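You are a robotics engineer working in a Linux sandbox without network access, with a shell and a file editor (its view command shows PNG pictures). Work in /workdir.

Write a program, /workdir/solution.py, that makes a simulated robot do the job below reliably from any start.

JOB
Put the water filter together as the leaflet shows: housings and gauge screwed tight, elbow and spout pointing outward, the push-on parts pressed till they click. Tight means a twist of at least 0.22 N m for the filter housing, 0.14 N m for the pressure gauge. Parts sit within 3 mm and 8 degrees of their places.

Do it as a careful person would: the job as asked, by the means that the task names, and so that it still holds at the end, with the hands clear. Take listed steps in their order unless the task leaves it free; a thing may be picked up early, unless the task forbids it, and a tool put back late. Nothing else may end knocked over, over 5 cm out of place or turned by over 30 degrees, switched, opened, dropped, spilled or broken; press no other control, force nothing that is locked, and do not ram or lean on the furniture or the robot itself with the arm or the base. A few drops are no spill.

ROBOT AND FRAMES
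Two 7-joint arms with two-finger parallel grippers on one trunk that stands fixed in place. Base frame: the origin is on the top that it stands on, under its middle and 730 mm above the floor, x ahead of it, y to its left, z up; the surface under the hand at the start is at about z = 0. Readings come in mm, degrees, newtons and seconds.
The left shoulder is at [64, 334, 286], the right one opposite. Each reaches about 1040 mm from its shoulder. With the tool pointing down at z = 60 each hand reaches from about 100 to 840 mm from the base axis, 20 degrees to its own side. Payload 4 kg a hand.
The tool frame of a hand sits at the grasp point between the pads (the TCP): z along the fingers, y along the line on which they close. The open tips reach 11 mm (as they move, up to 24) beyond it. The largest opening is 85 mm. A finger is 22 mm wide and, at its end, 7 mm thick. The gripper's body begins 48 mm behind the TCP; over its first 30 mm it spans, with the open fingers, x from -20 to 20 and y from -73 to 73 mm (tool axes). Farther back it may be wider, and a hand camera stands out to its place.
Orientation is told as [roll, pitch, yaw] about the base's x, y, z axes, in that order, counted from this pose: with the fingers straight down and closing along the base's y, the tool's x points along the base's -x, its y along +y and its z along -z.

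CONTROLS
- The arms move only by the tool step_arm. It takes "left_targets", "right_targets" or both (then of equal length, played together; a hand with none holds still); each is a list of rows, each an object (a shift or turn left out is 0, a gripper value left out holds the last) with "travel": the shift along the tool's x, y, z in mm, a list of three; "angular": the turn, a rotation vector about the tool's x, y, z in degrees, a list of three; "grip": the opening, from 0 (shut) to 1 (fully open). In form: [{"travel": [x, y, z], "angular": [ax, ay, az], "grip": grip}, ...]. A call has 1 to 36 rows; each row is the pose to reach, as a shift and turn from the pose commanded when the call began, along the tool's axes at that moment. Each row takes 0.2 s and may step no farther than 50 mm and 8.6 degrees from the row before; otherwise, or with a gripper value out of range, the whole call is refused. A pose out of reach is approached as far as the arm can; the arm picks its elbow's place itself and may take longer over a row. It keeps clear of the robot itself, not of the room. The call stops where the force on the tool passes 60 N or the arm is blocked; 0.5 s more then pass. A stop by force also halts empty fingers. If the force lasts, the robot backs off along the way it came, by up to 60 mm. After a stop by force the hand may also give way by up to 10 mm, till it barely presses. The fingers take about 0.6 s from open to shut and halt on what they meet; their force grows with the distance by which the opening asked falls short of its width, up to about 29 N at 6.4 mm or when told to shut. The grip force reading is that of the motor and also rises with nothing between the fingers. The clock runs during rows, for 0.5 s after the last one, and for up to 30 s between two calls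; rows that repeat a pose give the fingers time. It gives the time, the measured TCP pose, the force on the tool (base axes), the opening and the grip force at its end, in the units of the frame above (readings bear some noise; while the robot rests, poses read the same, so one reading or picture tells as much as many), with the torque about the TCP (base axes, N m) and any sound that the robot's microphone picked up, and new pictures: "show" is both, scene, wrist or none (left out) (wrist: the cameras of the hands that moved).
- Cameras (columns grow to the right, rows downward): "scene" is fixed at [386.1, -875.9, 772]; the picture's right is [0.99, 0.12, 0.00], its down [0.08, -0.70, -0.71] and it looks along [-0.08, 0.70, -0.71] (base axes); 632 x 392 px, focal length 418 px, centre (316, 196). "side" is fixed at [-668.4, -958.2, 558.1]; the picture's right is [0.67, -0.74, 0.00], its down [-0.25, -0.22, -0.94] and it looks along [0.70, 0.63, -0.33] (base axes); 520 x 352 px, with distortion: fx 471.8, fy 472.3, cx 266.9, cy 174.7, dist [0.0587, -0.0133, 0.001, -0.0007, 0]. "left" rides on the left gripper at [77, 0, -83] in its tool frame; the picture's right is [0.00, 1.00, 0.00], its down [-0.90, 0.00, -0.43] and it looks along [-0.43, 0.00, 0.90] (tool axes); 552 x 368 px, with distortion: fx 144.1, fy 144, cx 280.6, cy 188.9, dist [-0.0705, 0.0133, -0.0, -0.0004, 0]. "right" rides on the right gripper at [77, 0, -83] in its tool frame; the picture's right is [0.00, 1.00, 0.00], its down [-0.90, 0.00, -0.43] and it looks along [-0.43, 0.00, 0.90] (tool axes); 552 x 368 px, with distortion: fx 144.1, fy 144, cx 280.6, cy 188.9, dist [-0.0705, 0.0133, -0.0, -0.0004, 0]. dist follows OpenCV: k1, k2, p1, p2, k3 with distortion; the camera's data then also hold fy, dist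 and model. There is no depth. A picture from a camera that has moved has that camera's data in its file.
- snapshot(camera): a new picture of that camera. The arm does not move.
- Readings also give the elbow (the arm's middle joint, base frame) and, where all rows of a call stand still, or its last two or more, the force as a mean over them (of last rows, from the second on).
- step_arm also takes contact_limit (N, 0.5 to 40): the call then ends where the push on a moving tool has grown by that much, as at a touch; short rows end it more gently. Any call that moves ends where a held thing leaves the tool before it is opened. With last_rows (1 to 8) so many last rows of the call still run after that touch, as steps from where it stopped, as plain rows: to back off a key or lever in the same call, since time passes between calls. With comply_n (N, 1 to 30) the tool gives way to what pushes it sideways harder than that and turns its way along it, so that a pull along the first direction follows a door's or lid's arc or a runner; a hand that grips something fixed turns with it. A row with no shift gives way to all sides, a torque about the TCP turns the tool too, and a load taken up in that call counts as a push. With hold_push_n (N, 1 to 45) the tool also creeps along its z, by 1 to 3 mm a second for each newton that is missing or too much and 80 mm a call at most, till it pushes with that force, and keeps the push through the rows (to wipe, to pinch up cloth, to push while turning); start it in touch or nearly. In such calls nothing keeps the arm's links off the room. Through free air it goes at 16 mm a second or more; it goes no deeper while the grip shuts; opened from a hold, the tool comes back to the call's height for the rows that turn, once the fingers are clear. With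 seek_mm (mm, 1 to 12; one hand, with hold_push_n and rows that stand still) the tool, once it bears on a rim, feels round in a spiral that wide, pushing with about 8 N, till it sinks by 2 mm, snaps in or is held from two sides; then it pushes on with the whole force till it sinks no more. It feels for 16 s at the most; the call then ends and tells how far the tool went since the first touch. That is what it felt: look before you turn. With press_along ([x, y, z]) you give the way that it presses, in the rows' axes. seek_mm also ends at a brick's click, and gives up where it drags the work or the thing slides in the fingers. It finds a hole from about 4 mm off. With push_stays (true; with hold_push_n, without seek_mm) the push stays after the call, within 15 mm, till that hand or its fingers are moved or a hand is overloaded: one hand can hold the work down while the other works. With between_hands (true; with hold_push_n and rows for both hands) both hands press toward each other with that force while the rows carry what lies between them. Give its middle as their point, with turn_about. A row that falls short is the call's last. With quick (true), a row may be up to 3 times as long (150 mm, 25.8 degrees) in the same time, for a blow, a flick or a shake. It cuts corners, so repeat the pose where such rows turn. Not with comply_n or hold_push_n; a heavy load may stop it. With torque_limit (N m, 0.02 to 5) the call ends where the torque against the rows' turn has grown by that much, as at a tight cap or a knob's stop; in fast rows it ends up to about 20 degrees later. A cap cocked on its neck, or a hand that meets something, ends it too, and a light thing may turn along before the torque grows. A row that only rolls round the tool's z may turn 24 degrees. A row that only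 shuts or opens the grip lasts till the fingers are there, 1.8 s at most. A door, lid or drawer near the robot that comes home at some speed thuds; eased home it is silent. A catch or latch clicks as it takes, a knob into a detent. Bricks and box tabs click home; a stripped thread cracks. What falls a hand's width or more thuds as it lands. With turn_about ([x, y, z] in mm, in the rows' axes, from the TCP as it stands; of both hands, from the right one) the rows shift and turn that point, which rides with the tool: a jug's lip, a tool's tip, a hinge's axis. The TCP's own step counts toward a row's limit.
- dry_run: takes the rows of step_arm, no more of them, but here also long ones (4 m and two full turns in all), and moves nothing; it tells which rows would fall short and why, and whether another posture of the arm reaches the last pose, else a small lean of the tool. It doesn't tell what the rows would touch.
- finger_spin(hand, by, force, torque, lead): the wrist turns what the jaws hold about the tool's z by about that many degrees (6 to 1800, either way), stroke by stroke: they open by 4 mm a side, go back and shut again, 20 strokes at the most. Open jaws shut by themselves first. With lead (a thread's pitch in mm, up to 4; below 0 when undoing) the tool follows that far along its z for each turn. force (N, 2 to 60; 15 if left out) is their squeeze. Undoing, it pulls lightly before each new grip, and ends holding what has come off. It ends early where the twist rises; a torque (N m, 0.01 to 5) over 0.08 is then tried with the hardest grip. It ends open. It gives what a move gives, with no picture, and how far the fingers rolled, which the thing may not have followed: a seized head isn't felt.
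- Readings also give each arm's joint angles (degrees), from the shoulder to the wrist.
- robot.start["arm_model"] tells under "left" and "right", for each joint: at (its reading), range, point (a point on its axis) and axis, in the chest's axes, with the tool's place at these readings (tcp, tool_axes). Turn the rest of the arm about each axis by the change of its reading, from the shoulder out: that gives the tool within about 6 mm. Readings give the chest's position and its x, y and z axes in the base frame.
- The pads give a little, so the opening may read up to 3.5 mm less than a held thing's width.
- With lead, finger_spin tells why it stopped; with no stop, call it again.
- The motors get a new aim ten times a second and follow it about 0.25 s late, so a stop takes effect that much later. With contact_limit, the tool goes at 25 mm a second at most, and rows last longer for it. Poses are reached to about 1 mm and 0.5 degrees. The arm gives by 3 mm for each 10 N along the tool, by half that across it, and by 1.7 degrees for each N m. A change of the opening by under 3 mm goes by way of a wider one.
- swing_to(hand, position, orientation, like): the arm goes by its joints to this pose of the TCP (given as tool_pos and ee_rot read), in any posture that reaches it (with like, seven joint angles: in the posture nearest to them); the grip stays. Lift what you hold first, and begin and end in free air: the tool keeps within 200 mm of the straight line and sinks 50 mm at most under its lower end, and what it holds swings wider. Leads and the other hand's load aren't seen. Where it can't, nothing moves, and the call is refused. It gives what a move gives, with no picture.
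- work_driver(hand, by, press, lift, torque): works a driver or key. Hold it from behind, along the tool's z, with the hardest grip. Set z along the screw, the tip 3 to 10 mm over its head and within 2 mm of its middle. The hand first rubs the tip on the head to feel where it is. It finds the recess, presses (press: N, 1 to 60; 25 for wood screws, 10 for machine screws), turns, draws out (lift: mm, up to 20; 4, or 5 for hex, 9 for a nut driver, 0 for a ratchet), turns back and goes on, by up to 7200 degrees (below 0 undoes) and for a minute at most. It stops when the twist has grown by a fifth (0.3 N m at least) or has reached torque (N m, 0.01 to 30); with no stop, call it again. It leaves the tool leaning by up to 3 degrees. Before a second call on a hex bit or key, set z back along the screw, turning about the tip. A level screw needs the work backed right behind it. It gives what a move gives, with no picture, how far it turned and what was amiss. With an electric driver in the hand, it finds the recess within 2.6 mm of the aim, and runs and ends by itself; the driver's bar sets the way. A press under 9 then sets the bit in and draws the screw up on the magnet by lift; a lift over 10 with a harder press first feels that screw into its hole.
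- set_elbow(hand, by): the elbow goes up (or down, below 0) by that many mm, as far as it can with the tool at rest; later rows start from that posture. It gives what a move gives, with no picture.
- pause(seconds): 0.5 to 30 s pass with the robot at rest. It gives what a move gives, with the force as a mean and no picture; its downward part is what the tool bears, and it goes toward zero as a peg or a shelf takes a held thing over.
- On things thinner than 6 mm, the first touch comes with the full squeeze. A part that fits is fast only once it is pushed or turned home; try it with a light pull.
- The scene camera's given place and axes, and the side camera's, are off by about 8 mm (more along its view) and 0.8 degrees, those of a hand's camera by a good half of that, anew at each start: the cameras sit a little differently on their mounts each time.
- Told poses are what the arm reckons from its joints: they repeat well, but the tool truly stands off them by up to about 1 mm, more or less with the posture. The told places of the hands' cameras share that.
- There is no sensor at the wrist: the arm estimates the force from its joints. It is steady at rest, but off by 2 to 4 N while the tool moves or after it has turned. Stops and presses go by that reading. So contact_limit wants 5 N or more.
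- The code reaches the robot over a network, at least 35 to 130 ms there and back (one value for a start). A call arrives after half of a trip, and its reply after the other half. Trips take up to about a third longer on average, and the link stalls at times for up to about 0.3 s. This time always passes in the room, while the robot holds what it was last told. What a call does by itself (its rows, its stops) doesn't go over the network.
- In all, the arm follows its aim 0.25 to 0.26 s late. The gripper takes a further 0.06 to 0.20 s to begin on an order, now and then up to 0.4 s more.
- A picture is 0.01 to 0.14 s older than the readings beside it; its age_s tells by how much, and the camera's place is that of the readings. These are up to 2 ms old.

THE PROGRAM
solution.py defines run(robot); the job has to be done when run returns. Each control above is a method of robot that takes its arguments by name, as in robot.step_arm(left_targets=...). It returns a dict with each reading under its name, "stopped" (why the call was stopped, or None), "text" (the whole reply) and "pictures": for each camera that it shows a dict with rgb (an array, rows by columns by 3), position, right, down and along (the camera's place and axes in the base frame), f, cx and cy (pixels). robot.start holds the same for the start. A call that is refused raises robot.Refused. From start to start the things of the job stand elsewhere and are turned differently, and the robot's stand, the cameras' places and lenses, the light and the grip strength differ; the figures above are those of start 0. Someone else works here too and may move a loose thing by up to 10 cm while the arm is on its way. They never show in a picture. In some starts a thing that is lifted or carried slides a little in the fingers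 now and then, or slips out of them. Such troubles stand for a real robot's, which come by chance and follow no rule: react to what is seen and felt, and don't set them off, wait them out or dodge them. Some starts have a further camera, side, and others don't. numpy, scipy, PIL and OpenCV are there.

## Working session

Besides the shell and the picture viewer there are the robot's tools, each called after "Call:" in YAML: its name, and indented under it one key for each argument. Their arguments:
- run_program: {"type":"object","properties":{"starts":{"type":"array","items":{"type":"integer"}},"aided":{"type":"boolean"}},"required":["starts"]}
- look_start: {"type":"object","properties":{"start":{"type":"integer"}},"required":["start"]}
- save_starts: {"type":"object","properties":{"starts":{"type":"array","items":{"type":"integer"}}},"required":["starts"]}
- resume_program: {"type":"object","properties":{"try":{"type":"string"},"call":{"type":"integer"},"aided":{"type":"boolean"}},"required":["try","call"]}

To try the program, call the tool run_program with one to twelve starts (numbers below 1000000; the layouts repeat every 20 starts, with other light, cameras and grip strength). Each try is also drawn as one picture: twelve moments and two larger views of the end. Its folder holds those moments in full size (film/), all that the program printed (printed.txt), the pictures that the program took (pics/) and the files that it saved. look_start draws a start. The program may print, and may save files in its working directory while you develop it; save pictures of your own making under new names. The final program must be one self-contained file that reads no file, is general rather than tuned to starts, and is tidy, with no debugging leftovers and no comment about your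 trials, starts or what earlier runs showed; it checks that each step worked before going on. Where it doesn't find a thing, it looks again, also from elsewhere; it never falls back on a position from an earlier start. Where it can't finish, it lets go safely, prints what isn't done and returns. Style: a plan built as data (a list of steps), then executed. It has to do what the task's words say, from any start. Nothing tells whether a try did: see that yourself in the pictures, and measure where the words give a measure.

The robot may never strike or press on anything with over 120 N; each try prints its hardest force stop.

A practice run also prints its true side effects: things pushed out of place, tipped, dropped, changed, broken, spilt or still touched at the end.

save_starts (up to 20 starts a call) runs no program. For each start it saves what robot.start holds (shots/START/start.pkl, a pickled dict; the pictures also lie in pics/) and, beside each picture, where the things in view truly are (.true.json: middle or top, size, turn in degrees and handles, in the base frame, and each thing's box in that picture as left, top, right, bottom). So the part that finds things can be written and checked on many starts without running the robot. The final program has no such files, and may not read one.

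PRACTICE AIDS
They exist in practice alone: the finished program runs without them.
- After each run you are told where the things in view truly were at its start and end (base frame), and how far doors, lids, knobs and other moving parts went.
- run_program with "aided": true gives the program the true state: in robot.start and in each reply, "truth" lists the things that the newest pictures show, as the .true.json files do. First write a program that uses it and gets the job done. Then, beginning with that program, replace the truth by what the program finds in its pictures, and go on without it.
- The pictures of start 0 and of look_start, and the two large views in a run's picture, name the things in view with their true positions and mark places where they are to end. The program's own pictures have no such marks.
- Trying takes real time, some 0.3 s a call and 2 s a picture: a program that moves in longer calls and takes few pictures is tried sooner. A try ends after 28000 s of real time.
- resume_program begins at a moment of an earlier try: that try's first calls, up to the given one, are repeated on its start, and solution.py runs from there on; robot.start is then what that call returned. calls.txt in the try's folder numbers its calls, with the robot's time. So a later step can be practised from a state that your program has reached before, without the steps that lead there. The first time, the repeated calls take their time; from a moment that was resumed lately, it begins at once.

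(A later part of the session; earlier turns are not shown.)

Call:
run_program:
  starts: [40,41]
  aided: true

```text
start 40: the program ran to its end; ended at 1457 s after 744 calls; force stops 0; side effects: none; picture: runs/010_start40/film.png
truly, at the start (base frame, mm): filter base middle [283.0, -129.0, 28.0], turned -90.0 degrees; sealing ring middle [210.0, 235.0, 19.0], turned 89.0 degrees; white cartridge middle [369.0, 322.0, 49.0], turned 127.0 degrees; centering cap middle [125.0, 163.0, 8.0], turned 114.0 degrees; sealing ring middle [209.0, 155.0, 19.0], turned 89.0 degrees; black cartridge middle [385.0, 141.0, 49.0], turned 9.0 degrees; centering cap middle [294.0, 266.0, 8.0], turned -4.0 degrees; sealing ring middle [208.0, 75.0, 19.0], turned 89.0 degrees; green cartridge middle [361.0, 72.0, 49.0], turned -62.0 degrees; centering cap middle [289.0, 63.0, 8.0], turned 12.0 degrees; inlet screen middle [434.0, -252.0, 12.0], turned 129.0 degrees; spout collar middle [351.0, -431.0, 4.0], turned 11.0 degrees; filter housing middle [507.0, -293.0, 62.0], turned -7.0 degrees; filter housing middle [554.0, -408.0, 62.0], turned 14.0 degrees; filter housing middle [128.0, -529.0, 62.0], turned -110.0 degrees; inlet elbow middle [183.0, -391.0, 20.0], turned -178.0 degrees
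truly, at the end (base frame, mm): filter base middle [283.0, -129.0, 28.0], turned -90.0 degrees; sealing ring middle [313.0, -213.0, 28.0], turned 111.0 degrees; white cartridge middle [312.0, -44.0, 90.0], turned 65.0 degrees; centering cap middle [313.0, -129.0, 139.0], turned 115.0 degrees; sealing ring middle [313.0, -128.0, 28.0], turned 109.0 degrees; black cartridge middle [313.0, -129.0, 90.0], turned -11.0 degrees; sealing ring middle [312.0, -43.0, 28.0], turned 89.0 degrees; green cartridge middle [313.0, -214.0, 90.0], turned -92.0 degrees; centering cap middle [312.0, -214.0, 139.0], turned -85.0 degrees; inlet screen middle [237.0, -12.0, 38.0], turned 140.0 degrees; spout collar middle [237.0, -245.0, 30.0], turned -3.0 degrees; filter housing middle [313.0, -214.0, 92.0], turned 132.0 degrees; filter housing middle [313.0, -129.0, 92.0], turned 167.0 degrees; filter housing middle [312.0, -44.0, 92.0], turned 109.0 degrees; inlet elbow middle [183.0, -391.0, 20.0], turned -178.0 degrees; pressure gauge middle [237.0, -69.0, 43.0], turned 36.0 degrees
  swing None [33. -1. 33.  1.  0.  0.  0.]
NO CLICK valve knob Counter({'pop': 1, 'snap': 1})
Stopped: the inlet elbow could not be picked up
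real 1788

start 41: the program ran to its end; ended at 212 s after 75 calls; force stops 0; side effects: wf ring1 is still touched; picture: runs/010_start41/film.png
truly, at the start (base frame, mm): filter base middle [242.0, 65.0, 28.0], turned 86.0 degrees; sealing ring middle [212.0, 446.0, 19.0], turned 90.0 degrees; white cartridge middle [400.0, 404.0, 49.0], turned -11.0 degrees; centering cap middle [507.0, 169.0, 8.0], turned 5.0 degrees; sealing ring middle [212.0, 366.0, 19.0], turned 90.0 degrees; black cartridge middle [364.0, 489.0, 49.0], turned 155.0 degrees; centering cap middle [73.0, 444.0, 8.0], turned 49.0 degrees; sealing ring middle [212.0, 286.0, 19.0], turned 90.0 degrees; green cartridge middle [362.0, 276.0, 49.0], turned -179.0 degrees; centering cap middle [298.0, 363.0, 8.0], turned -40.0 degrees; inlet screen middle [173.0, -208.0, 12.0], turned -169.0 degrees; spout collar middle [64.0, -104.0, 4.0], turned 176.0 degrees; filter housing middle [473.0, 69.0, 62.0], turned 17.0 degrees; filter housing middle [426.0, -392.0, 62.0], turned -103.0 degrees; filter housing middle [313.0, -209.0, 62.0], turned 78.0 degrees; inlet elbow middle [388.0, -153.0, 20.0], turned -110.0 degrees
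truly, at the end (base frame, mm): filter base middle [242.0, 66.0, 28.0], turned 86.0 degrees; sealing ring middle [212.0, 446.0, 19.0], turned 90.0 degrees; white cartridge middle [400.0, 404.0, 49.0], turned -11.0 degrees; centering cap middle [507.0, 169.0, 8.0], turned 5.0 degrees; sealing ring middle [203.0, -535.0, 466.0], turned -103.0 degrees; black cartridge middle [364.0, 489.0, 49.0], turned 155.0 degrees; centering cap middle [73.0, 444.0, 8.0], turned 49.0 degrees; sealing ring middle [207.0, -17.0, 28.0], turned -174.0 degrees; green cartridge middle [362.0, 276.0, 49.0], turned -179.0 degrees; centering cap middle [298.0, 363.0, 8.0], turned -40.0 degrees; inlet screen middle [173.0, -208.0, 12.0], turned -169.0 degrees; spout collar middle [64.0, -104.0, 4.0], turned 176.0 degrees; filter housing middle [473.0, 69.0, 62.0], turned 17.0 degrees; filter housing middle [426.0, -392.0, 62.0], turned -103.0 degrees; filter housing middle [313.0, -209.0, 62.0], turned 78.0 degrees; inlet elbow middle [388.0, -153.0, 20.0], turned -110.0 degrees
Stopped: the sealing ring does not go on
real 228
```

```bash
cd /workdir && ls runs/010_start40 runs/010_start41 && wc -l src/*.py && cat runs/010_start40/trace.txt | tail -120
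```

```text
runs/010_start40:
calls.txt
film
film.png
log.pkl
pics
printed.txt
solution.py
state_103.pkl
state_128.pkl
state_154.pkl
state_180.pkl
state_211.pkl
state_232.pkl
state_253.pkl
state_28.pkl
state_304.pkl
state_352.pkl
state_398.pkl
state_439.pkl
state_461.pkl
state_487.pkl
state_55.pkl
state_631.pkl
state_657.pkl
state_686.pkl
state_81.pkl
trace.txt

runs/010_start41:
calls.txt
film
film.png
log.pkl
pics
printed.txt
solution.py
state_24.pkl
state_47.pkl
trace.txt
  242 src/10_geometry.py
  114 src/20_parts.py
  225 src/30_vision.py
   64 src/40_table.py
  126 src/45_finding.py
  151 src/50_arms.py
   70 src/60_grasps.py
  183 src/70_bench.py
  249 src/80_work.py
 1424 total
[423|894]  follow True [-1.1 -0.5  0.   0. ] sup 0.56 like 1.00
[426|896]  follow True [0.4 1.2 0.  0. ] sup 0.52 like 1.00
[430|904]  load [-0.8  0.1  0.   0.  -0.  -0. ] sup 0.50 0.56 [-2.7 -0.1  1.8  0.  -0.2  0. ]
[430|904]  base True [ 1.3 -0.7 -0.  -0.3] sup 0.66
[432|906]  load [-0.1  0.  -0.   0.  -0.  -0. ] sup 0.46 0.49 [-1.6 -0.   1.8  0.  -0.3  0. ]
[432|906]  base True [ 1.  -0.2 -0.  -0.3] sup 0.65
[435|910]  press 7  [ 238.  -246.1   31.4] -> [ 239.  -244.5   25.6]  
[436|912]  press 3  [ 239.  -244.5   25.6] -> [ 238.6 -244.8   25.6]  
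[439|915]  seated [-0.3  0.   0.   0.   0.   0. ] sup 0.62
[439|915] STEP 13 valve real 1114
[439|915] CHOOSE 13 valve [ 410.6 -179.1    0.    55. ] left lean 8 tw 0 yaw -35 via None
[442|920]  follow True [ 1.   0.2  0.  -1.1] sup 0.53 like 1.00
[444|922]  follow True [-0.5 -0.1  0.  -2.3] sup 0.53 like 0.88
[447|925]  follow True [-0.4  0.5  0.  -0.9] sup 0.54 like 0.74
[451|935]  load [ 0.5  0.4 -0.  -0.   0.  -0. ] sup 0.65 0.75 [-1.8 -0.4  2.3  0.  -0.6  0. ]
[451|935]  base True [-1.  -0.3  0.   0.6] sup 0.69
[453|936]  load [ 0.2 -0.1 -0.  -0.   0.  -0. ] sup 0.68 0.72 [-1.7 -0.1  2.1  0.   1.2  0. ]
[453|936]  base True [ 0.5  0.5 -0.  -0. ] sup 0.55
[456|941]  press 7  [ 238.9 -188.3   26.3] -> [ 238.8 -188.4   26.1]  
[457|943]  press 12  [ 238.8 -188.4   26.1] -> [ 238.8 -188.4   26.1]  
[458|945]  press 3  [ 238.8 -188.4   26.1] -> [ 238.9 -188.3   26.1]  
[461|948]  seated [ 0.7 -1.7  0.   0.   0.   0. ] sup 0.77
[461|948] STEP 14 inlet screen real 1153
[461|948] CHOOSE 14 inlet screen [ 434.1 -252.2    0.     0. ] right lean 0 tw 0 yaw -350 via None
[468|966]  follow True [0.7 0.7 0.  0. ] sup 0.80 like 0.99
[470|968]  follow True [-0.2  0.1  0.   0. ] sup 0.66 like 1.00
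[473|970]  follow True [-0.7 -0.4  0.   0. ] sup 0.64 like 1.00
[478|977]  load [-0.2  0.1 -0.  -0.   0.  -0. ] sup 0.96 0.96 [-0.5 -0.   0.4  0.  -0.2  0. ]
[478|977]  base True [-1.1  1.2  0.   0.1] sup 0.81
[480|979]  load [-0.1 -0.  -0.  -0.   0.   0. ] sup 0.89 0.92 [-0.7 -0.   1.1  0.  -0.6  0. ]
[480|979]  base True [-0.2 -0.4  0.   0.3] sup 0.75
[483|984]  press 7  [236.6 -13.1  25.8] -> [236.6 -12.9  25.7]  
[484|986]  press 3  [236.6 -12.9  25.7] -> [236.6 -12.9  25.8]  
[487|989]  seated [-0.4  0.5  0.   0.   0.   0. ] sup 0.77
[487|989] STEP 15 pressure gauge real 1194
[487|989] CHOOSE 15 pressure gauge [ 433.1 -405.9    0.     0. ] right lean 8 tw 0 yaw -10 via None
[491|999]  follow True [-0. -0.  0.  0.] sup 0.74 like 0.99
[493|1001]  follow True [-0.5 -0.5  0.   0. ] sup 0.57 like 0.95
[496|1003]  follow True [-0.2 -0.1  0.   0. ] sup 0.52 like 0.94
[501|1016]  load [-0.9 -0.   0.  -0.  -0.  -0. ] sup 0.74 0.81 [-0.2 -0.1 -0.8  0.   1.   0. ]
[501|1016]  base True [ 0.5 -0.2 -0.  -0.2] sup 0.72
[503|1018]  load [-0.   0.2 -0.  -0.  -0.  -0. ] sup 0.87 0.89 [-0.7 -0.2  0.6  0.   0.2  0. ]
[503|1018]  base True [ 0.3  1.  -0.  -0.1] sup 0.67
[506|1022]  press 7  [238.5 -68.1  34.6] -> [238.5 -68.1  34.5]  
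[507|1028]  press 8 seek [238.5 -68.1  34.5] -> [238.8 -68.1  34.4]   it sank and bears again, or is held fro
[508|1031]  stroke 60 60 False F [-0.1, -4.2, -0.1] T 0.22 
[513|1040]  stroke 60 60 False F [0.6, -6.1, 1.5] T 0.2 
[518|1049]  stroke 60 60 False F [-3.9, -1.6, -2.0] T 0.16 
[523|1058]  stroke 60 60 False F [-0.4, -6.3, -2.7] T 0.21 
[528|1066]  stroke 60 60 False F [-1.2, -5.8, -2.3] T 0.2 
[533|1075]  stroke 60 60 False F [-1.3, -3.6, -0.7] T 0.17 
[538|1083]  stroke 60 60 False F [-1.7, -5.8, 2.4] T 0.03 
[543|1092]  stroke 60 60 False F [0.4, -4.3, 1.2] T 0.06 
[548|1101]  stroke 60 60 False F [-0.7, -6.2, 0.4] T 0.16 
[553|1109]  stroke 60 60 False F [0.4, -3.9, -0.3] T 0.12 
[558|1118]  stroke 60 48 True F [-0.8, -1.5, -0.2] T 0.24 
[563|1127]  stroke 60 60 False F [0.8, -3.7, -0.2] T 0.13 
[568|1137]  stroke 60 60 False F [-4.4, -5.3, -1.2] T 0.12 
[573|1144]  stroke 60 60 False F [-1.2, -5.6, 0.3] T 0.13 
[578|1153]  stroke 60 60 False F [-1.2, -5.8, 0.4] T 0.24 
[583|1162]  stroke 60 60 False F [-4.3, -5.6, 4.7] T 0.22 
[588|1170]  stroke 60 60 False F [1.9, -7.3, -3.1] T 0.02 
[593|1178]  stroke 60 60 False F [0.1, -6.1, 0.4] T 0.29 
[598|1188]  stroke 60 60 False F [-0.6, -4.8, -0.2] T 0.2 
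[603|1197]  stroke 60 60 False F [0.7, -5.8, 1.2] T 0.21 
[608|1205]  stroke 60 60 False F [-3.2, -5.6, -2.6] T 0.22 
[613|1215]  stroke 60 61 False F [-0.3, -7.0, -1.0] T 0.07 
[618|1224]  stroke 60 60 False F [0.2, -3.6, 1.1] T 0.07 
[623|1232]  stroke 60 52 True F [-1.3, -0.7, -0.5] T -0.11 
[628|1239]  stroke 60 10 True F [0.4, -0.4, -1.0] T -0.12 
[631|1241]  seated [-0.2  0.4  0.   0.   0.   0. ] sup 0.89
[631|1241] STEP 16 month marker real 1585
[631|1241] CHOOSE 16 month marker [ 278.8 -524.6    0.     0. ] right lean 8 tw 0 yaw -40 via None
[636|1255]  follow True [-0.1 -0.3  0.   0. ] sup 0.82 like 1.00
[638|1257]  follow True [-0.   0.4  0.   0. ] sup 0.68 like 0.98
[641|1259]  follow True [0.2 0.3 0.  0. ] sup 0.56 like 0.92
[647|1271]  load [-1.  -0.1 -0.6  0.  -2.4 -0. ] sup 0.72 0.94 [-1.5  0.1  0.6  0.   2.4  0. ]
[647|1271]  base True [-1.1 -0.4  0.   0. ] sup 0.73
[649|1273]  load [ 0.  -0.1 -0.   0.  -0.  -0. ] sup 0.76 0.81 [-0.9  0.1  0.9  0.   0.6  0. ]
[649|1273]  base True [ 0.9  0.1 -0.  -0.1] sup 0.61
[652|1277]  press 7  [ 238.2 -129.5   25.4] -> [ 238.3 -129.6   25.4]  
[653|1279]  press 12  [ 238.3 -129.6   25.4] -> [ 238.3 -129.5   25.3]  
[654|1281]  press 3  [ 238.3 -129.5   25.3] -> [ 238.2 -129.6   25.3]  
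[657|1284]  seated [ 0.6 -0.8  0.   0.   0.   0. ] sup 0.71
[657|1284] STEP 17 valve knob real 1643
[657|1284] CHOOSE 17 valve knob [154.9 -52.3   0.    0. ] left lean -8 tw 0 yaw -40 via None
[666|1307]  follow True [-0.1 -1.6  0.   0. ] sup 0.81 like 1.00
[668|1309]  follow True [-0.4  0.4  0.   0. ] sup 0.61 like 1.00
[671|1312]  follow True [-0.   0.4  0.   0. ] sup 0.44 like 0.98
[675|1318]  load [-2.6  0.2 -3.9  0.   0.8 -0. ] sup 0.46 0.66 [-2.4 -0.2  3.9  0.  -0.8  0. ]
[675|1318]  base True [-1.1 -1.3  0.  -0.4] sup 0.77
[677|1319]  load [-0.1 -0.1 -0.  -0.   0.  -0. ] sup 0.67 0.70 [-0.5  0.   1.   0.  -0.4  0. ]
[677|1319]  base True [-0.1 -0.3  0.   0. ] sup 0.69
[680|1324]  press 7  [ 236.1 -187.3   52.5] -> [ 235.8 -187.6   42.5] snap 
[681|1326]  press 12  [ 235.8 -187.6   42.5] -> [ 236.  -187.7   42.5]  
[682|1328]  press 20  [ 236.  -187.7   42.5] -> [ 236.9 -188.2   36. ]  
[683|1330]  press 3  [ 236.9 -188.2   36. ] -> [ 236.7 -188.    36. ]  
[686|1332]  seated [ 0.1 -0.5  0.   0.   0.   0. ] sup 0.56
[686|1332] STEP 18 inlet elbow real 1700
[686|1332] CHOOSE 18 inlet elbow [ 174.1 -391.2    0.   -21.6] right lean 30 tw 20 yaw -2 via None
[692|1346]  follow False [-1.1  0.5  0.  23.2] sup 0.67 like 0.88
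[692|1346] CHOOSE 18 inlet elbow [ 173.  -390.7    0.     1.6] right lean 30 tw 20 yaw 22 via None
[694|1349]  follow True [ 0.6 -0.7  0.   0.5] sup 0.67 like 0.88
[696|1351]  follow False [-0.4 -0.2  0.  23.6] sup 0.53 like 0.88
[696|1351] CHOOSE 18 inlet elbow [ 173.2 -391.6    0.    25.7] left lean -22 tw 200 yaw 226 via None
[703|1368]  follow False [  1.6   0.9   0.  -26.1] sup 0.64 like 0.94
[703|1368] CHOOSE 18 inlet elbow [ 174.8 -390.8    0.    -0.4] right lean 30 tw 20 yaw 20 via None
[709|1383]  follow True [-1.6 -0.4  0.   1.9] sup 0.66 like 0.89
[711|1385]  follow False [-0.1 -0.4  0.  24.6] sup 0.53 like 0.88
[711|1385] CHOOSE 18 inlet elbow [ 173.1 -391.5    0.    26.1] left lean -22 tw 200 yaw 226 via None
[718|1401]  follow False [  2.1   0.5   0.  -25.9] sup 0.61 like 0.94
[718|1401] CHOOSE 18 inlet elbow [ 175.2 -391.     0.     0.2] right lean 30 tw 20 yaw 20 via None
[724|1415]  follow True [-2.2 -0.1  0.   1.2] sup 0.67 like 0.89
[726|1417]  follow False [ 0.4 -0.3  0.  24.4] sup 0.48 like 0.88
[726|1417] CHOOSE 18 inlet elbow [ 173.4 -391.4    0.    25.8] left lean -22 tw 200 yaw 226 via None
[733|1433]  follow False [  1.3   0.5   0.  -26.1] sup 0.63 like 0.94
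[733|1433] CHOOSE 18 inlet elbow [ 174.8 -390.9    0.    -0.3] right lean 30 tw 20 yaw 20 via None
[739|1448]  follow True [-1.4  0.1  0.   1.9] sup 0.68 like 0.88
[741|1450]  follow False [ 0.1 -0.3  0.  23.9] sup 0.52 like 0.88
[741|1450] TROUBLE the inlet elbow could not be picked up
```

```bash
cd /workdir && cat src/10_geometry.py src/20_parts.py src/30_vision.py
```

```text
"""Puts the water filter together, in the order of its leaflet.

Lengths are in mm, angles in degrees, and poses are 4 x 4 matrices.  A part's
own frame sits at the middle of its underside, with z along its axis.
"""
import re
from collections import Counter
from dataclasses import dataclass
from functools import lru_cache
from itertools import product

import cv2
import numpy as np
from scipy import ndimage, optimize
from scipy.spatial.transform import Rotation

# ---------------------------------------------------------------- geometry

UP = np.array([0.0, 0.0, 1.0])


def shift(x=0.0, y=0.0, z=0.0):
    pose = np.eye(4)
    pose[:3, 3] = x, y, z
    return pose


def turn(x=0.0, y=0.0, z=0.0):
    """The turn by a rotation vector."""
    pose = np.eye(4)
    pose[:3, :3] = cv2.Rodrigues(np.radians([x, y, z]))[0]
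    return pose


def nudge(six):
    return shift(*six[:3]) @ turn(*six[3:])


def inverse(pose):
    return np.linalg.inv(pose)


def carry(pose, points):
    return np.asarray(points, float) @ pose[:3, :3].T + pose[:3, 3]


def unit(vectors):
    return vectors / np.maximum(np.linalg.norm(vectors, axis=-1, keepdims=True), 1e-9)


def wrap(angle, period=360):
    return (angle + period / 2) % period - period / 2


def heading(pose):
    return np.degrees(np.arctan2(pose[1, 0], pose[0, 0]))


def tilt(pose):
    return np.degrees(np.arccos(np.clip(pose[2, 2], -1, 1)))


def upright(pose):
    """The same place and heading, standing on the table."""
    return shift(*pose[:2, 3]) @ turn(z=heading(pose))


def rotation_vector(pose):
    return Rotation.from_matrix(pose[:3, :3]).as_rotvec(degrees=True)


def apart(a, b):
    """The level distance between two poses."""
    return np.linalg.norm(a[:2, 3] - b[:2, 3])


def lattice(*axes):
    return np.stack(np.meshgrid(*axes, indexing="ij"), -1).astype(float)


def circle(count):
    """Points of the unit circle, and its tangents there."""
    a = np.linspace(0, 2 * np.pi, count, endpoint=False)
    return np.c_[np.cos(a), np.sin(a), 0 * a], np.c_[-np.sin(a), np.cos(a), 0 * a]


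# ---------------------------------------------------------------- shapes
# edges(eye) gives points and tangents of a shape's outline as seen from eye;
# hides(eye, points) tells which points lie behind the shape;
# gaps(points) tells how far points are beside it and above it.

SKIN = 0.15


class Cylinder:
    def __init__(self, radius, bottom, top, place=np.eye(4), rims="both", sides=True, solid=True):
        self.radius, self.bottom, self.top = radius, bottom, top
        self.place, self.sides, self.solid = place, sides, solid
        self.rims = {"both": (bottom, top), "top": (top,), "bottom": (bottom,), "none": ()}[rims]

    def edges(self, eye):
        ring, along = circle(int(12 + 1.5 * self.radius))
        points = [ring * self.radius + z * UP for z in self.rims]
        tangents = [along] * len(points)
        if self.sides:
            towards = np.arctan2(eye[1], eye[0])
            aside = np.arccos(self.radius / max(np.hypot(*eye[:2]), self.radius))
            heights = np.linspace(self.bottom, self.top, int(4 + (self.top - self.bottom) / 5))[1:-1]
            for a in (towards - aside, towards + aside):
                points.append(lattice([self.radius * np.cos(a)], [self.radius * np.sin(a)], heights)[0, 0])
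                tangents.append(np.tile(UP, (len(heights), 1)))
        return np.vstack(points), np.vstack(tangents)

    def hides(self, eye, points):
        ray = points - eye + 1e-9
        a, b = (ray[:, :2] ** 2).sum(1), ray[:, :2] @ eye[:2]
        square = b * b - a * (eye[:2] @ eye[:2] - (self.radius - SKIN) ** 2)
        root = np.sqrt(np.maximum(square, 0))
        ends = (np.array([[self.bottom + SKIN], [self.top - SKIN]]) - eye[2]) / ray[:, 2]
        enter = np.maximum((-b - root) / a, ends.min(0))
        leave = np.minimum((-b + root) / a, ends.max(0))
        return (enter < leave) & (enter < 1) & (leave > 0)

    def gaps(self, points):
        return np.hypot(points[:, 0], points[:, 1]) - self.radius, points[:, 2] - self.top


class Block:
    def __init__(self, low, high, place=np.eye(4), top_only=False, solid=True):
        self.low, self.high = np.array(low, float), np.array(high, float)
        self.place, self.solid = place, solid
        points, tangents = [], []
        for axis in range(2 if top_only else 3):
            spans = [(0, 1), (0, 1), (1,) if top_only else (0, 1)]
            spans[axis] = np.linspace(0.1, 0.9, int(4 + (high[axis] - low[axis]) / 9))
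            points.append(self.low + lattice(*spans).reshape(-1, 3) * (self.high - self.low))
            tangents.append(np.tile(np.eye(3)[axis], (len(points[-1]), 1)))
        self.lines = np.vstack(points), np.vstack(tangents)

    def edges(self, eye):
        return self.lines

    def hides(self, eye, points):
        ray = points - eye + 1e-9
        ends = np.stack([(self.low + SKIN - eye) / ray, (self.high - SKIN - eye) / ray])
        enter, leave = ends.min(0).max(1), ends.max(0).min(1)
        return (enter < leave) & (enter < 1) & (leave > 0)

    def gaps(self, points):
        beyond = np.maximum(np.maximum(self.low - points, points - self.high), 0)
        return np.hypot(beyond[:, 0], beyond[:, 1]), points[:, 2] - self.high[2]


class Hoop:
    """A ring of round cord."""
    place, solid = np.eye(4), False

    def __init__(self, radius, cord):
        self.radius, self.cord = radius, cord

    def edges(self, eye):
        ring, along = circle(48)
        core = ring * self.radius + self.cord * UP
        aside = self.cord * unit(np.cross(along, core - eye))
        return np.vstack([core + aside, core - aside]), np.vstack([along, along])


def rim(radius, height, place=np.eye(4)):
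    """A circle drawn on a level face."""
    return Cylinder(radius, height - 1, height, place, "top", sides=False, solid=False)


def hidden(shapes, eye, points, pose=np.eye(4)):
    behind = np.zeros(len(points), bool)
    for shape in shapes:
        if shape.solid:
            back = inverse(pose @ shape.place)
            behind |= shape.hides(carry(back, eye), carry(back, points))
    return behind


def clearance(shapes, points):
    """How far each point is from the nearest of some standing shapes."""
    nearest = np.full(len(points), 999.0)
    for shape in shapes:
        gaps = shape.gaps(carry(inverse(shape.place), points))
        nearest = np.minimum(nearest, np.hypot(*np.maximum(gaps, 0)))
    return nearest


def outline(shapes, eye):
    """The visible edge points of a model and their tangents, all in the model's frame."""
    points, tangents = [], []
    for shape in shapes:
        p, t = shape.edges(carry(inverse(shape.place), eye))
        points.append(carry(shape.place, p))
        tangents.append(t @ shape.place[:3, :3].T)
    points, tangents = np.vstack(points), np.vstack(tangents)
    seen = ~hidden(shapes, eye, points)
    return points[seen], tangents[seen]


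# ---------------------------------------------------------------- the gripper

FINGERS_DOWN = np.diag([-1.0, 1.0, -1.0, 1.0])


def tip_reach(width):
    """How far the finger tips reach beyond the TCP at this opening."""
    return np.sqrt(57 ** 2 - (width / 2 - 5) ** 2) - 32.5


def gripper_blocks(width):
    tip, half = tip_reach(width), width / 2
    blocks = [Block((-20, -40, -100), (20, 40, -48))]
    for side in (turn(), turn(z=180)):
        blocks += [Block((-11, half, tip - 38), (11, half + 7.5, tip), side),
                   Block((-8, half + 7, tip - 38), (8, half + 14, tip - 6), side),
                   Block((-17, half - 2, tip - 54), (17, half + 34, tip - 38), side),
                   Block((-19.5, max(half - 16, 0), -52), (19.5, 47 + 0.31 * width, tip - 54), side),
                   Block((-15, 20, -90), (15, 62 + 0.12 * width, -52), side)]
    return blocks


WRIST_BLOCKS = [Block((-55, -15, -118), (-28, 15, -82)),     # box on the back
                Block((64, -14, -114), (101, 14, -82)),      # hand camera
                Block((30, -45, -175), (86, 45, -135)),      # sensor head
                Block((-38, -16, -200), (38, 16, -100)),     # the round body, as three blocks
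                Block((-16, -38, -200), (16, 38, -100)),
                Block((-28, -28, -200), (28, 28, -100))]


@lru_cache
def hand_points(width):
    """Points on the edges and undersides of the hand, in the tool's frame."""
    points = []
    for block in gripper_blocks(width) + WRIST_BLOCKS:
        spans = [np.linspace(a, b, int((b - a) / 8) + 2) for a, b in zip(block.low[:2], block.high[:2])]
        points.append(carry(block.place, np.vstack([block.lines[0], lattice(*spans, block.high[2:]).reshape(-1, 3)])))
    return np.vstack(points)


# ---------------------------------------------------------------- the kit

PLATE = 26
SEDIMENT, CARBON, MINERAL = STATIONS = (-85, 30), (0, 30), (85, 30)
INLET, PRESSURE, MONTH, FLOW, OUTLET = (-116, -46), (-60, -46), (0, -46), (58, -46), (116, -46)

BASE = [Block((-139, -74.2, 0), (139, 74.2, 25), top_only=True),
        Block((-25, -12.5, 25), (25, -1.6, PLATE), top_only=True, solid=False),
        Block((60, -12.5, 25), (110, -1.6, PLATE), top_only=True, solid=False),
        *[Cylinder(23, PLATE, 41, shift(*s)) for s in STATIONS],
        *[Cylinder(6, 41, 55, shift(*s), "top") for s in STATIONS],
        Cylinder(11.1, PLATE, 40, shift(*INLET)), rim(7.5, 40, shift(*INLET)),
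        Cylinder(12, PLATE, 27, shift(*PRESSURE), "bottom", sides=False),
        Cylinder(6, PLATE, 33, shift(*MONTH)),
        Block((-11.4, -11.4, PLATE), (11.4, 11.4, 34.9), shift(*FLOW)),
        Block((-8.6, -8.6, PLATE), (8.6, 8.6, 34.9), shift(*FLOW), top_only=True, solid=False),
        Cylinder(10.4, PLATE, 33, shift(*OUTLET), "bottom"), Cylinder(6.2, 34, 52, shift(*OUTLET), "none")]


# The arms' columns and the camera pole with its bracket.
FIXTURES = [Cylinder(50, 0, 650, shift(60, 330)), Cylinder(50, 0, 650, shift(60, -330)),
            Cylinder(46, 0, 85), Block((-75, -23, 0), (66, 23, 88)), Cylinder(16, 0, 650, shift(0, 0, 85) @ turn(y=-20))]


@dataclass(frozen=True, eq=False)
class Kind:
    name: str
    radius: float
    height: float
    width: float            # between the fingers
    grip: float             # the height of the finger tips above its underside
    face: tuple             # what shows from above: colour, inner and outer radius, height
    shapes: list
    flank: str = None       # the colour of its side, where that tells it from others
    period: int = 0         # the turn after which it looks the same; 0 if it is round
    arm: float = 0          # how far an arm stands out along its x


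def cartridge(colour, flank):
    shapes = [Cylinder(18, 0, 82, rims="bottom"), Cylinder(18, 82, 90, rims="top"), Cylinder(6, 90, 98, rims="top")]
    return Kind(colour + " cartridge", 18, 98, 36, 70, ("white", 9, 18, 90), shapes, flank)


RING = Kind("sealing ring", 28, 4, 56, -2, ("cord", 24, 28, 2), [Hoop(26, 2)])
WHITE, BLACK, GREEN = cartridge("white", "cream"), cartridge("black", "black"), cartridge("green", "green")
CAP = Kind("centering cap", 21.5, 15, 43, 5, ("blue", 0, 21.5, 15), [Cylinder(21.5, 10, 15)])
HOUSING = Kind("filter housing", 28, 124, 56, 104, ("white", 0, 27, 124),
               [Cylinder(27, 104, 124, rims="top"), Cylinder(26.5, 14, 104, rims="none", solid=False), rim(28, 0)])
COLLAR = Kind("spout collar", 18, 8, 36, 1.5, ("black", 11, 18, 8), [Cylinder(18, 0, 8), rim(11, 8)])
VALVE = Kind("valve", 11.3, 32, 16, 13, ("brass", 0, 9, 16),
             [Block((-8, -8, 0), (8, 8, 20)), Cylinder(3.5, 20, 31.5, rims="top")], period=90)
SCREEN = Kind("inlet screen", 7, 24, 14, 17, ("white", 0, 7, 24), [Cylinder(7, 0, 24)])
MARKER = Kind("month marker", 17, 14, 34, 4, ("yellow", 0, 17, 14), [Cylinder(17, 0, 14)])
GAUGE = Kind("pressure gauge", 18, 28, 36, 15, ("white", 0, 16.5, 28),
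             [Cylinder(18, 10, 28, rims="none"), rim(16.3, 28)])
KNOB = Kind("valve knob", 14.5, 18, 29, 5, ("red", 0, 14, 18), [Cylinder(14.3, 0, 18)])
ELBOW = Kind("inlet elbow", 15.5, 40, 31, 16, ("grey", 0, 14, 40),
             [Cylinder(15.5, 0, 38, rims="bottom"), rim(13, 40), Cylinder(7, 30, 34, shift(z=31) @ turn(y=90)),
              Cylinder(6.2, 15, 30, shift(z=31) @ turn(y=90), "none")], period=360, arm=35)
SPOUT = Kind("spout", 13, 137, 21, 113, ("chrome", 0, 10, 137),
             [Cylinder(12.6, 0, 22, rims="bottom"), Cylinder(10.3, 22, 137, rims="top"),
              Cylinder(3.8, 10, 69, shift(z=127) @ turn(y=90), "none"), Cylinder(4, 105, 127, shift(65), "none")],
             period=360, arm=70)

# In the order in which they are looked for: those that are hard to mistake come first.
KINDS = HOUSING, CAP, GREEN, BLACK, WHITE, RING, MARKER, KNOB, GAUGE, ELBOW, COLLAR, SPOUT, SCREEN, VALVE
RACK_TOP = 17       # the rings come on the bars of a rack


@dataclass(eq=False)
class Part:
    kind: Kind
    pose: np.ndarray

    def bulk(self):
        """Standing shapes that enclose it."""
        kind = self.kind
        shapes = [Cylinder(kind.radius, 0, kind.height, self.pose)]
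        if kind.arm:
            shapes.append(Block((0, -7, kind.height - 20), (kind.arm, 7, kind.height - 2), self.pose))
        return shapes


@dataclass(frozen=True, eq=False)
class Step:
    """One part goes on.  Heights are those of its underside."""
    kind: Kind
    port: tuple
    mouth: float            # where it first meets what it goes on
    seat: float             # where it is home
    clicks: bool = False
    yaw: float = 0          # on the base, for a part that is not round
    thread: tuple = None    # pitch, turns, and the twist in N m at which to stop

    def pose(self, base, height=None):
        return base @ shift(*self.port, self.seat if height is None else height) @ turn(z=self.yaw)


PLAN = [*[Step(RING, station, 41, PLATE) for station in STATIONS],
        Step(WHITE, SEDIMENT, 55, 41),
        Step(BLACK, CARBON, 55, 41),
        Step(GREEN, MINERAL, 55, 41),
        *[Step(CAP, station, 139, 131) for station in STATIONS],
        *[Step(HOUSING, station, 146, 30, thread=(3, 3, 0.45)) for station in STATIONS],
        Step(COLLAR, OUTLET, 34, PLATE),
        Step(VALVE, FLOW, 35, PLATE, clicks=True),
        Step(SCREEN, INLET, 40, PLATE),
        Step(GAUGE, PRESSURE, 40, 29, thread=(1.5, 4, 0.3)),
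        Step(MARKER, MONTH, 34, PLATE, clicks=True),
        Step(KNOB, FLOW, 57, 46, clicks=True),
        Step(ELBOW, INLET, 50, PLATE, clicks=True, yaw=180),
        Step(SPOUT, OUTLET, 54, 34, clicks=True)]


# ---------------------------------------------------------------- pictures

OPPONENT = np.array([[0.33, 0.34, 0.33], [1, -1, 0], [0.5, 0.5, -1]], np.float32)


class Camera:
    """What is learnt about one camera: its place on its mount and its colour cast."""

    def __init__(self, picture, holder=np.eye(4)):
        told = shift(*picture["position"])
        axes = np.array([picture["right"], picture["down"], picture["along"]]).T
        told[:3, :3] = Rotation.from_matrix(axes).as_matrix()
        self.mount = inverse(holder) @ told
        self.white = self.wood = None


class View:
    """One picture.  For a hand's camera, holder is the tool's pose and width its opening."""

    def __init__(self, picture, camera, holder=np.eye(4), width=None):
        self.camera, self.holder = camera, holder
        self.rgb = np.asarray(picture["rgb"])
        self.image = self.rgb.astype(np.float32) @ OPPONENT.T
        self.focal = np.array([picture["f"], picture.get("fy", picture["f"])])
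        self.centre = np.array([picture["cx"], picture["cy"]])
        self.distortion = np.array(picture.get("dist", np.zeros(5)), float)
        self.size = np.array(self.rgb.shape[1::-1])
        self.open = self.open_pixels(width)
        self.memory = {}

    @property
    def pose(self):
        return self.holder @ self.camera.mount

    def pixels(self, local):
        """Pixels of points given in the camera's frame; those behind it land outside."""
        xy = np.clip(local[..., :2] / np.maximum(local[..., 2:], 1e-3), -4, 4)
        x, y = xy[..., 0], xy[..., 1]
        k1, k2, p1, p2, k3 = self.distortion
        r = x * x + y * y
        gain = 1 + r * (k1 + r * (k2 + r * k3))
        gain = np.where(r > 2, np.maximum(gain, 0.8), gain)
        bent = np.stack([x * gain + 2 * p1 * x * y + p2 * (r + 2 * x * x),
                         y * gain + p1 * (r + 2 * y * y) + 2 * p2 * x * y], -1)
        return bent * self.focal + self.centre

    def project(self, points):
        return self.pixels(carry(inverse(self.pose), points))

    def rays(self, pixels):
        """Unit rays through pixels, in the camera's frame."""
        lens = np.array([[self.focal[0], 0, self.centre[0]], [0, self.focal[1], self.centre[1]], [0, 0, 1]])
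        flat = cv2.undistortPoints(np.asarray(pixels, float).reshape(-1, 1, 2), lens, self.distortion)
        return unit(np.c_[flat[:, 0], np.ones(len(flat))])

    def open_pixels(self, width):
        """1 where the camera's own gripper is not in the way."""
        if width is None:
            return np.ones(self.rgb.shape[:2], np.float32)
        grid = lattice(np.arange(0.5, self.size[0], 2), np.arange(0.5, self.size[1], 2))
        mount = self.camera.mount
        covered = hidden(gripper_blocks(width), mount[:3, 3], carry(mount, 400 * self.rays(grid)))
        covered = ndimage.binary_dilation(covered.reshape(grid.shape[:2]).T)
        return cv2.resize(1 - covered.astype(np.float32), tuple(map(int, self.size)))

    def shows(self, pixels, border=3):
        inside = ((pixels > border) & (pixels < self.size - 1 - border)).all(-1)
        return inside & (sample(self.open, pixels) > 0.9)

    def tones(self):
        """Per pixel, as logarithms: brightness, red over green, green over blue."""
        r, g, b = np.log(cv2.GaussianBlur(self.rgb.astype(np.float32), (0, 0), 0.5) + 12).transpose(2, 0, 1)
        return np.dstack([(r + g) / 2, r - g, g - b])


def sample(image, pixels, how=cv2.INTER_LINEAR):
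    grid = np.clip(pixels, -99, 9999).astype(np.float32)
    if grid.ndim == 2:
        return cv2.remap(image, grid[None], None, how)[0]
    return cv2.remap(image, grid, None, how)


# ---------------------------------------------------------------- fitting models to edges

def find_edges(view, local, tangents, reach):
    """For model points in the camera's frame: the nearest strong edge across each, its normal and weight."""
    at = view.pixels(local)
    along = unit(view.pixels(local + 0.2 * tangents) - at)
    normal = np.c_[-along[:, 1], along[:, 0]]
    steps = np.arange(-reach - 1, reach + 1.01, 0.25)
    lines = at[:, None] + steps[:, None] * normal[:, None]
    profile = sum(w * sample(view.image, lines + k * along[:, None], cv2.INTER_CUBIC)
                  for k, w in ((-1, 0.25), (0, 0.5), (1, 0.25)))
    slope = np.linalg.norm(profile[:, 6:] - profile[:, :-6], axis=2) / 1.5
    before, here, after, steps = slope[:, :-2], slope[:, 1:-1], slope[:, 2:], steps[4:-4]
    peak = (here >= before) & (here > after) & (here > 4)
    best = np.arange(len(at)), np.argmax(peak * np.sqrt(here) * np.exp(-(steps / reach) ** 2), 1)
    fine = (before[best] - after[best]) / (before[best] - 2 * here[best] + after[best] - 1e-6)
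    offset = steps[best[1]] + 0.125 * np.clip(fine, -2, 2)
    return at + offset[:, None] * normal, normal, peak[best] * np.minimum(here[best] / 20, 1)


def visible_outline(view, shapes, in_camera, others):
    """The edge points that a view can show; others are (shapes, pose) that may stand in the way."""
    points, tangents = outline(shapes, inverse(in_camera)[:3, 3])
    seen = view.shows(view.pixels(carry(in_camera, points)))
    in_room = carry(view.pose @ in_camera, points)
    for other, pose in others:
        seen &= ~hidden(other, view.pose[:3, 3], in_room, pose)
    return points[seen], tangents[seen]


def align(views, shapes, placed, spread, reaches, others=(), start=None):
    """Finds the numbers p for which the model, at placed(p, view) in each camera's frame, lies on edges.

    spread tells how far each number may be from 0.  Returns p and the share of the outline that edges bear out.
    """
    spread = np.asarray(spread, float)
    free = np.flatnonzero(spread)
    p = np.zeros(len(spread)) if start is None else np.array(start, float)
    for reach in reaches:
        errors, slopes, weights = [], [], []
        for view in views:
            now = placed(p, view)
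            points, tangents = visible_outline(view, shapes, now, others)
            if len(points) < 5:
                continue
            found, normal, weight = find_edges(view, carry(now, points), tangents @ now[:3, :3].T, reach)
            poses = [now] + [placed(p + 0.02 * np.eye(len(p))[i], view) for i in free]
            off = ((view.pixels(np.array([carry(pose, points) for pose in poses])) - found) * normal).sum(2)
            errors.append(off[0])
            slopes.append((off[1:] - off[0]).T / 0.02)
            weights.append(weight)
        if not errors:
            return p, 0.0
        errors, slopes, weights = np.concatenate(errors), np.vstack(slopes), np.concatenate(weights)
        step, prior = np.zeros(len(free)), spread[free] ** -2
        for k in range(10):
            w = 0.3 * weights / (max(0.4, 0.5 * reach * 0.7 ** k) ** 2 + (errors + slopes @ step) ** 2)
            step = -np.linalg.solve(slopes.T @ (slopes * w[:, None]) + np.diag(prior),
                                    slopes.T @ (w * errors) + prior * p[free])
        p[free] += step
    return p, float(np.mean(np.sqrt(weights) * np.exp(-((errors + slopes @ step) / 0.9) ** 2)))


def fit(views, shapes, pose, spread, reaches=(4, 3, 2, 2), others=()):
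    """Refines a pose; spread holds the play along and about the model's own axes."""
    p, support = align(views, shapes, lambda p, view: inverse(view.pose) @ pose @ nudge(p), spread, reaches, others)
    return pose @ nudge(p), support


def base_pattern(yaw, cell):
    """The base from above, in the tones of View.tones with white at 0."""
    span = np.arange(-168, 169, cell)
    x, y, _ = np.moveaxis(carry(turn(z=-yaw), lattice(span, span, [0])[:, :, 0]), 2, 0)
    pattern = np.full(x.shape + (3,), (-0.4, 0.25, 0.45), np.float32)
    pattern[(abs(x) < 140) & (abs(y) < 75)] = 0
    spots = [(s, 24, (-0.5, -0.04, -0.04)) for s in STATIONS]
    spots += [(INLET, 12, (-0.8, 0, 0)), (FLOW, 12, (-0.6, 0, 0))]
    spots += [(PRESSURE, 12, (-0.6, 0.25, 0.8)), (OUTLET, 12, (-0.6, 0.25, 0.8))]
    for (u, v), radius, tone in spots:
        pattern[np.hypot(x - u, y - v) < radius] = tone
    for u, tone in ((0, (-0.9, 0, 0)), (85, (-0.5, -0.4, 0.3))):
        pattern[(abs(x - u) < 25) & (abs(y + 7) < 6)] = tone
    used = (abs(x) < 152) & (abs(y) < 87)
    return cv2.GaussianBlur(pattern, (0, 0), 1), used.astype(np.float32)


def spot_base(view, near=None, cell=5):
    """The pose at which a view shows the base, and how well its edges bear that out."""
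    if near is None:
        spans, yaws = (np.arange(-250, 1050, cell), np.arange(-1150, 1150, cell)), range(0, 360, 6)
    else:
        spans, yaws = near[:2, 3:] + np.arange(-240, 241, cell), heading(near) + np.arange(-4, 5, 2)
    grid = lattice(*spans, [PLATE + 3])[:, :, 0]
    pixels = view.project(grid)
    shown = view.shows(pixels)
    if not shown.any():
        return near, 0
    above = cv2.GaussianBlur(sample(view.tones(), pixels), (0, 0), 1)
    above[~shown] = np.median(above[shown], 0)
    gain = np.float32([1, 2, 1.5])
    above = (above - above.mean((0, 1))) * gain
    guesses, fits = [], []
    for yaw in yaws:
        pattern, used = base_pattern(yaw, cell)
        pattern = (pattern - pattern[used > 0].mean(0)) * used[..., None] * gain
        match = sum(cv2.filter2D(above[..., k], -1, pattern[..., k]) for k in range(3))
        power = cv2.filter2D((above ** 2).sum(2), -1, used)
        power -= (cv2.filter2D(above, -1, used) ** 2).sum(2) / used.sum()
        match /= np.sqrt(np.maximum(power, 0) + 0.03 * used.sum())
        at = np.unravel_index(match.argmax(), match.shape)
        guesses.append((match[at], *grid[at][:2], yaw))
    for _, x, y, yaw in sorted(guesses)[-4:]:
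        pose, support = fit([view], BASE, shift(x, y) @ turn(z=yaw), (15, 15, 8, 1, 1, 5), (5, 4, 3, 2, 2))
        in_camera = inverse(view.pose) @ pose
        whole = len(outline(BASE, inverse(in_camera)[:3, 3])[0])
        fits.append((pose, support * np.sqrt(len(visible_outline(view, BASE, in_camera, ())[0]) / whole)))
    return max(fits, key=lambda found: found[1])


def find_base(views):
    """The base's pose in the view that shows it best, or None."""
    pose, support = max(map(spot_base, views), key=lambda found: found[1])
    return upright(pose) if support > 0.36 else None


def calibrate(camera, views, base):
    """Corrects a camera's mount from its views of the base; returns the base's pose and the edges' support."""
    def placed(p, view):
        return inverse(view.pose @ nudge(p[:6])) @ base @ nudge(p[6:])

    def misfit(p):
        corners = lattice((-140, 140), (-75, 75), [PLATE])
        gaps = [carry(placed(p, view), corners) - carry(inverse(view.pose) @ pose, corners)
                for view, pose, support in spotted if support > 0.36]
        return np.r_[np.ravel(gaps), p / np.maximum(spread, 0.01)]

    spread = (6, 6, 6, 0.6, 0.6, 0.6, 20, 20, 0, 0, 0, 5)
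    spotted = [(view, *spot_base(view, base)) for view in views]
    p, support = align(views, BASE, placed, spread, (4, 3, 2, 2), start=optimize.least_squares(misfit, np.zeros(12)).x)
    camera.mount = camera.mount @ nudge(p[:6])
    return base @ nudge(p[6:]), support
```

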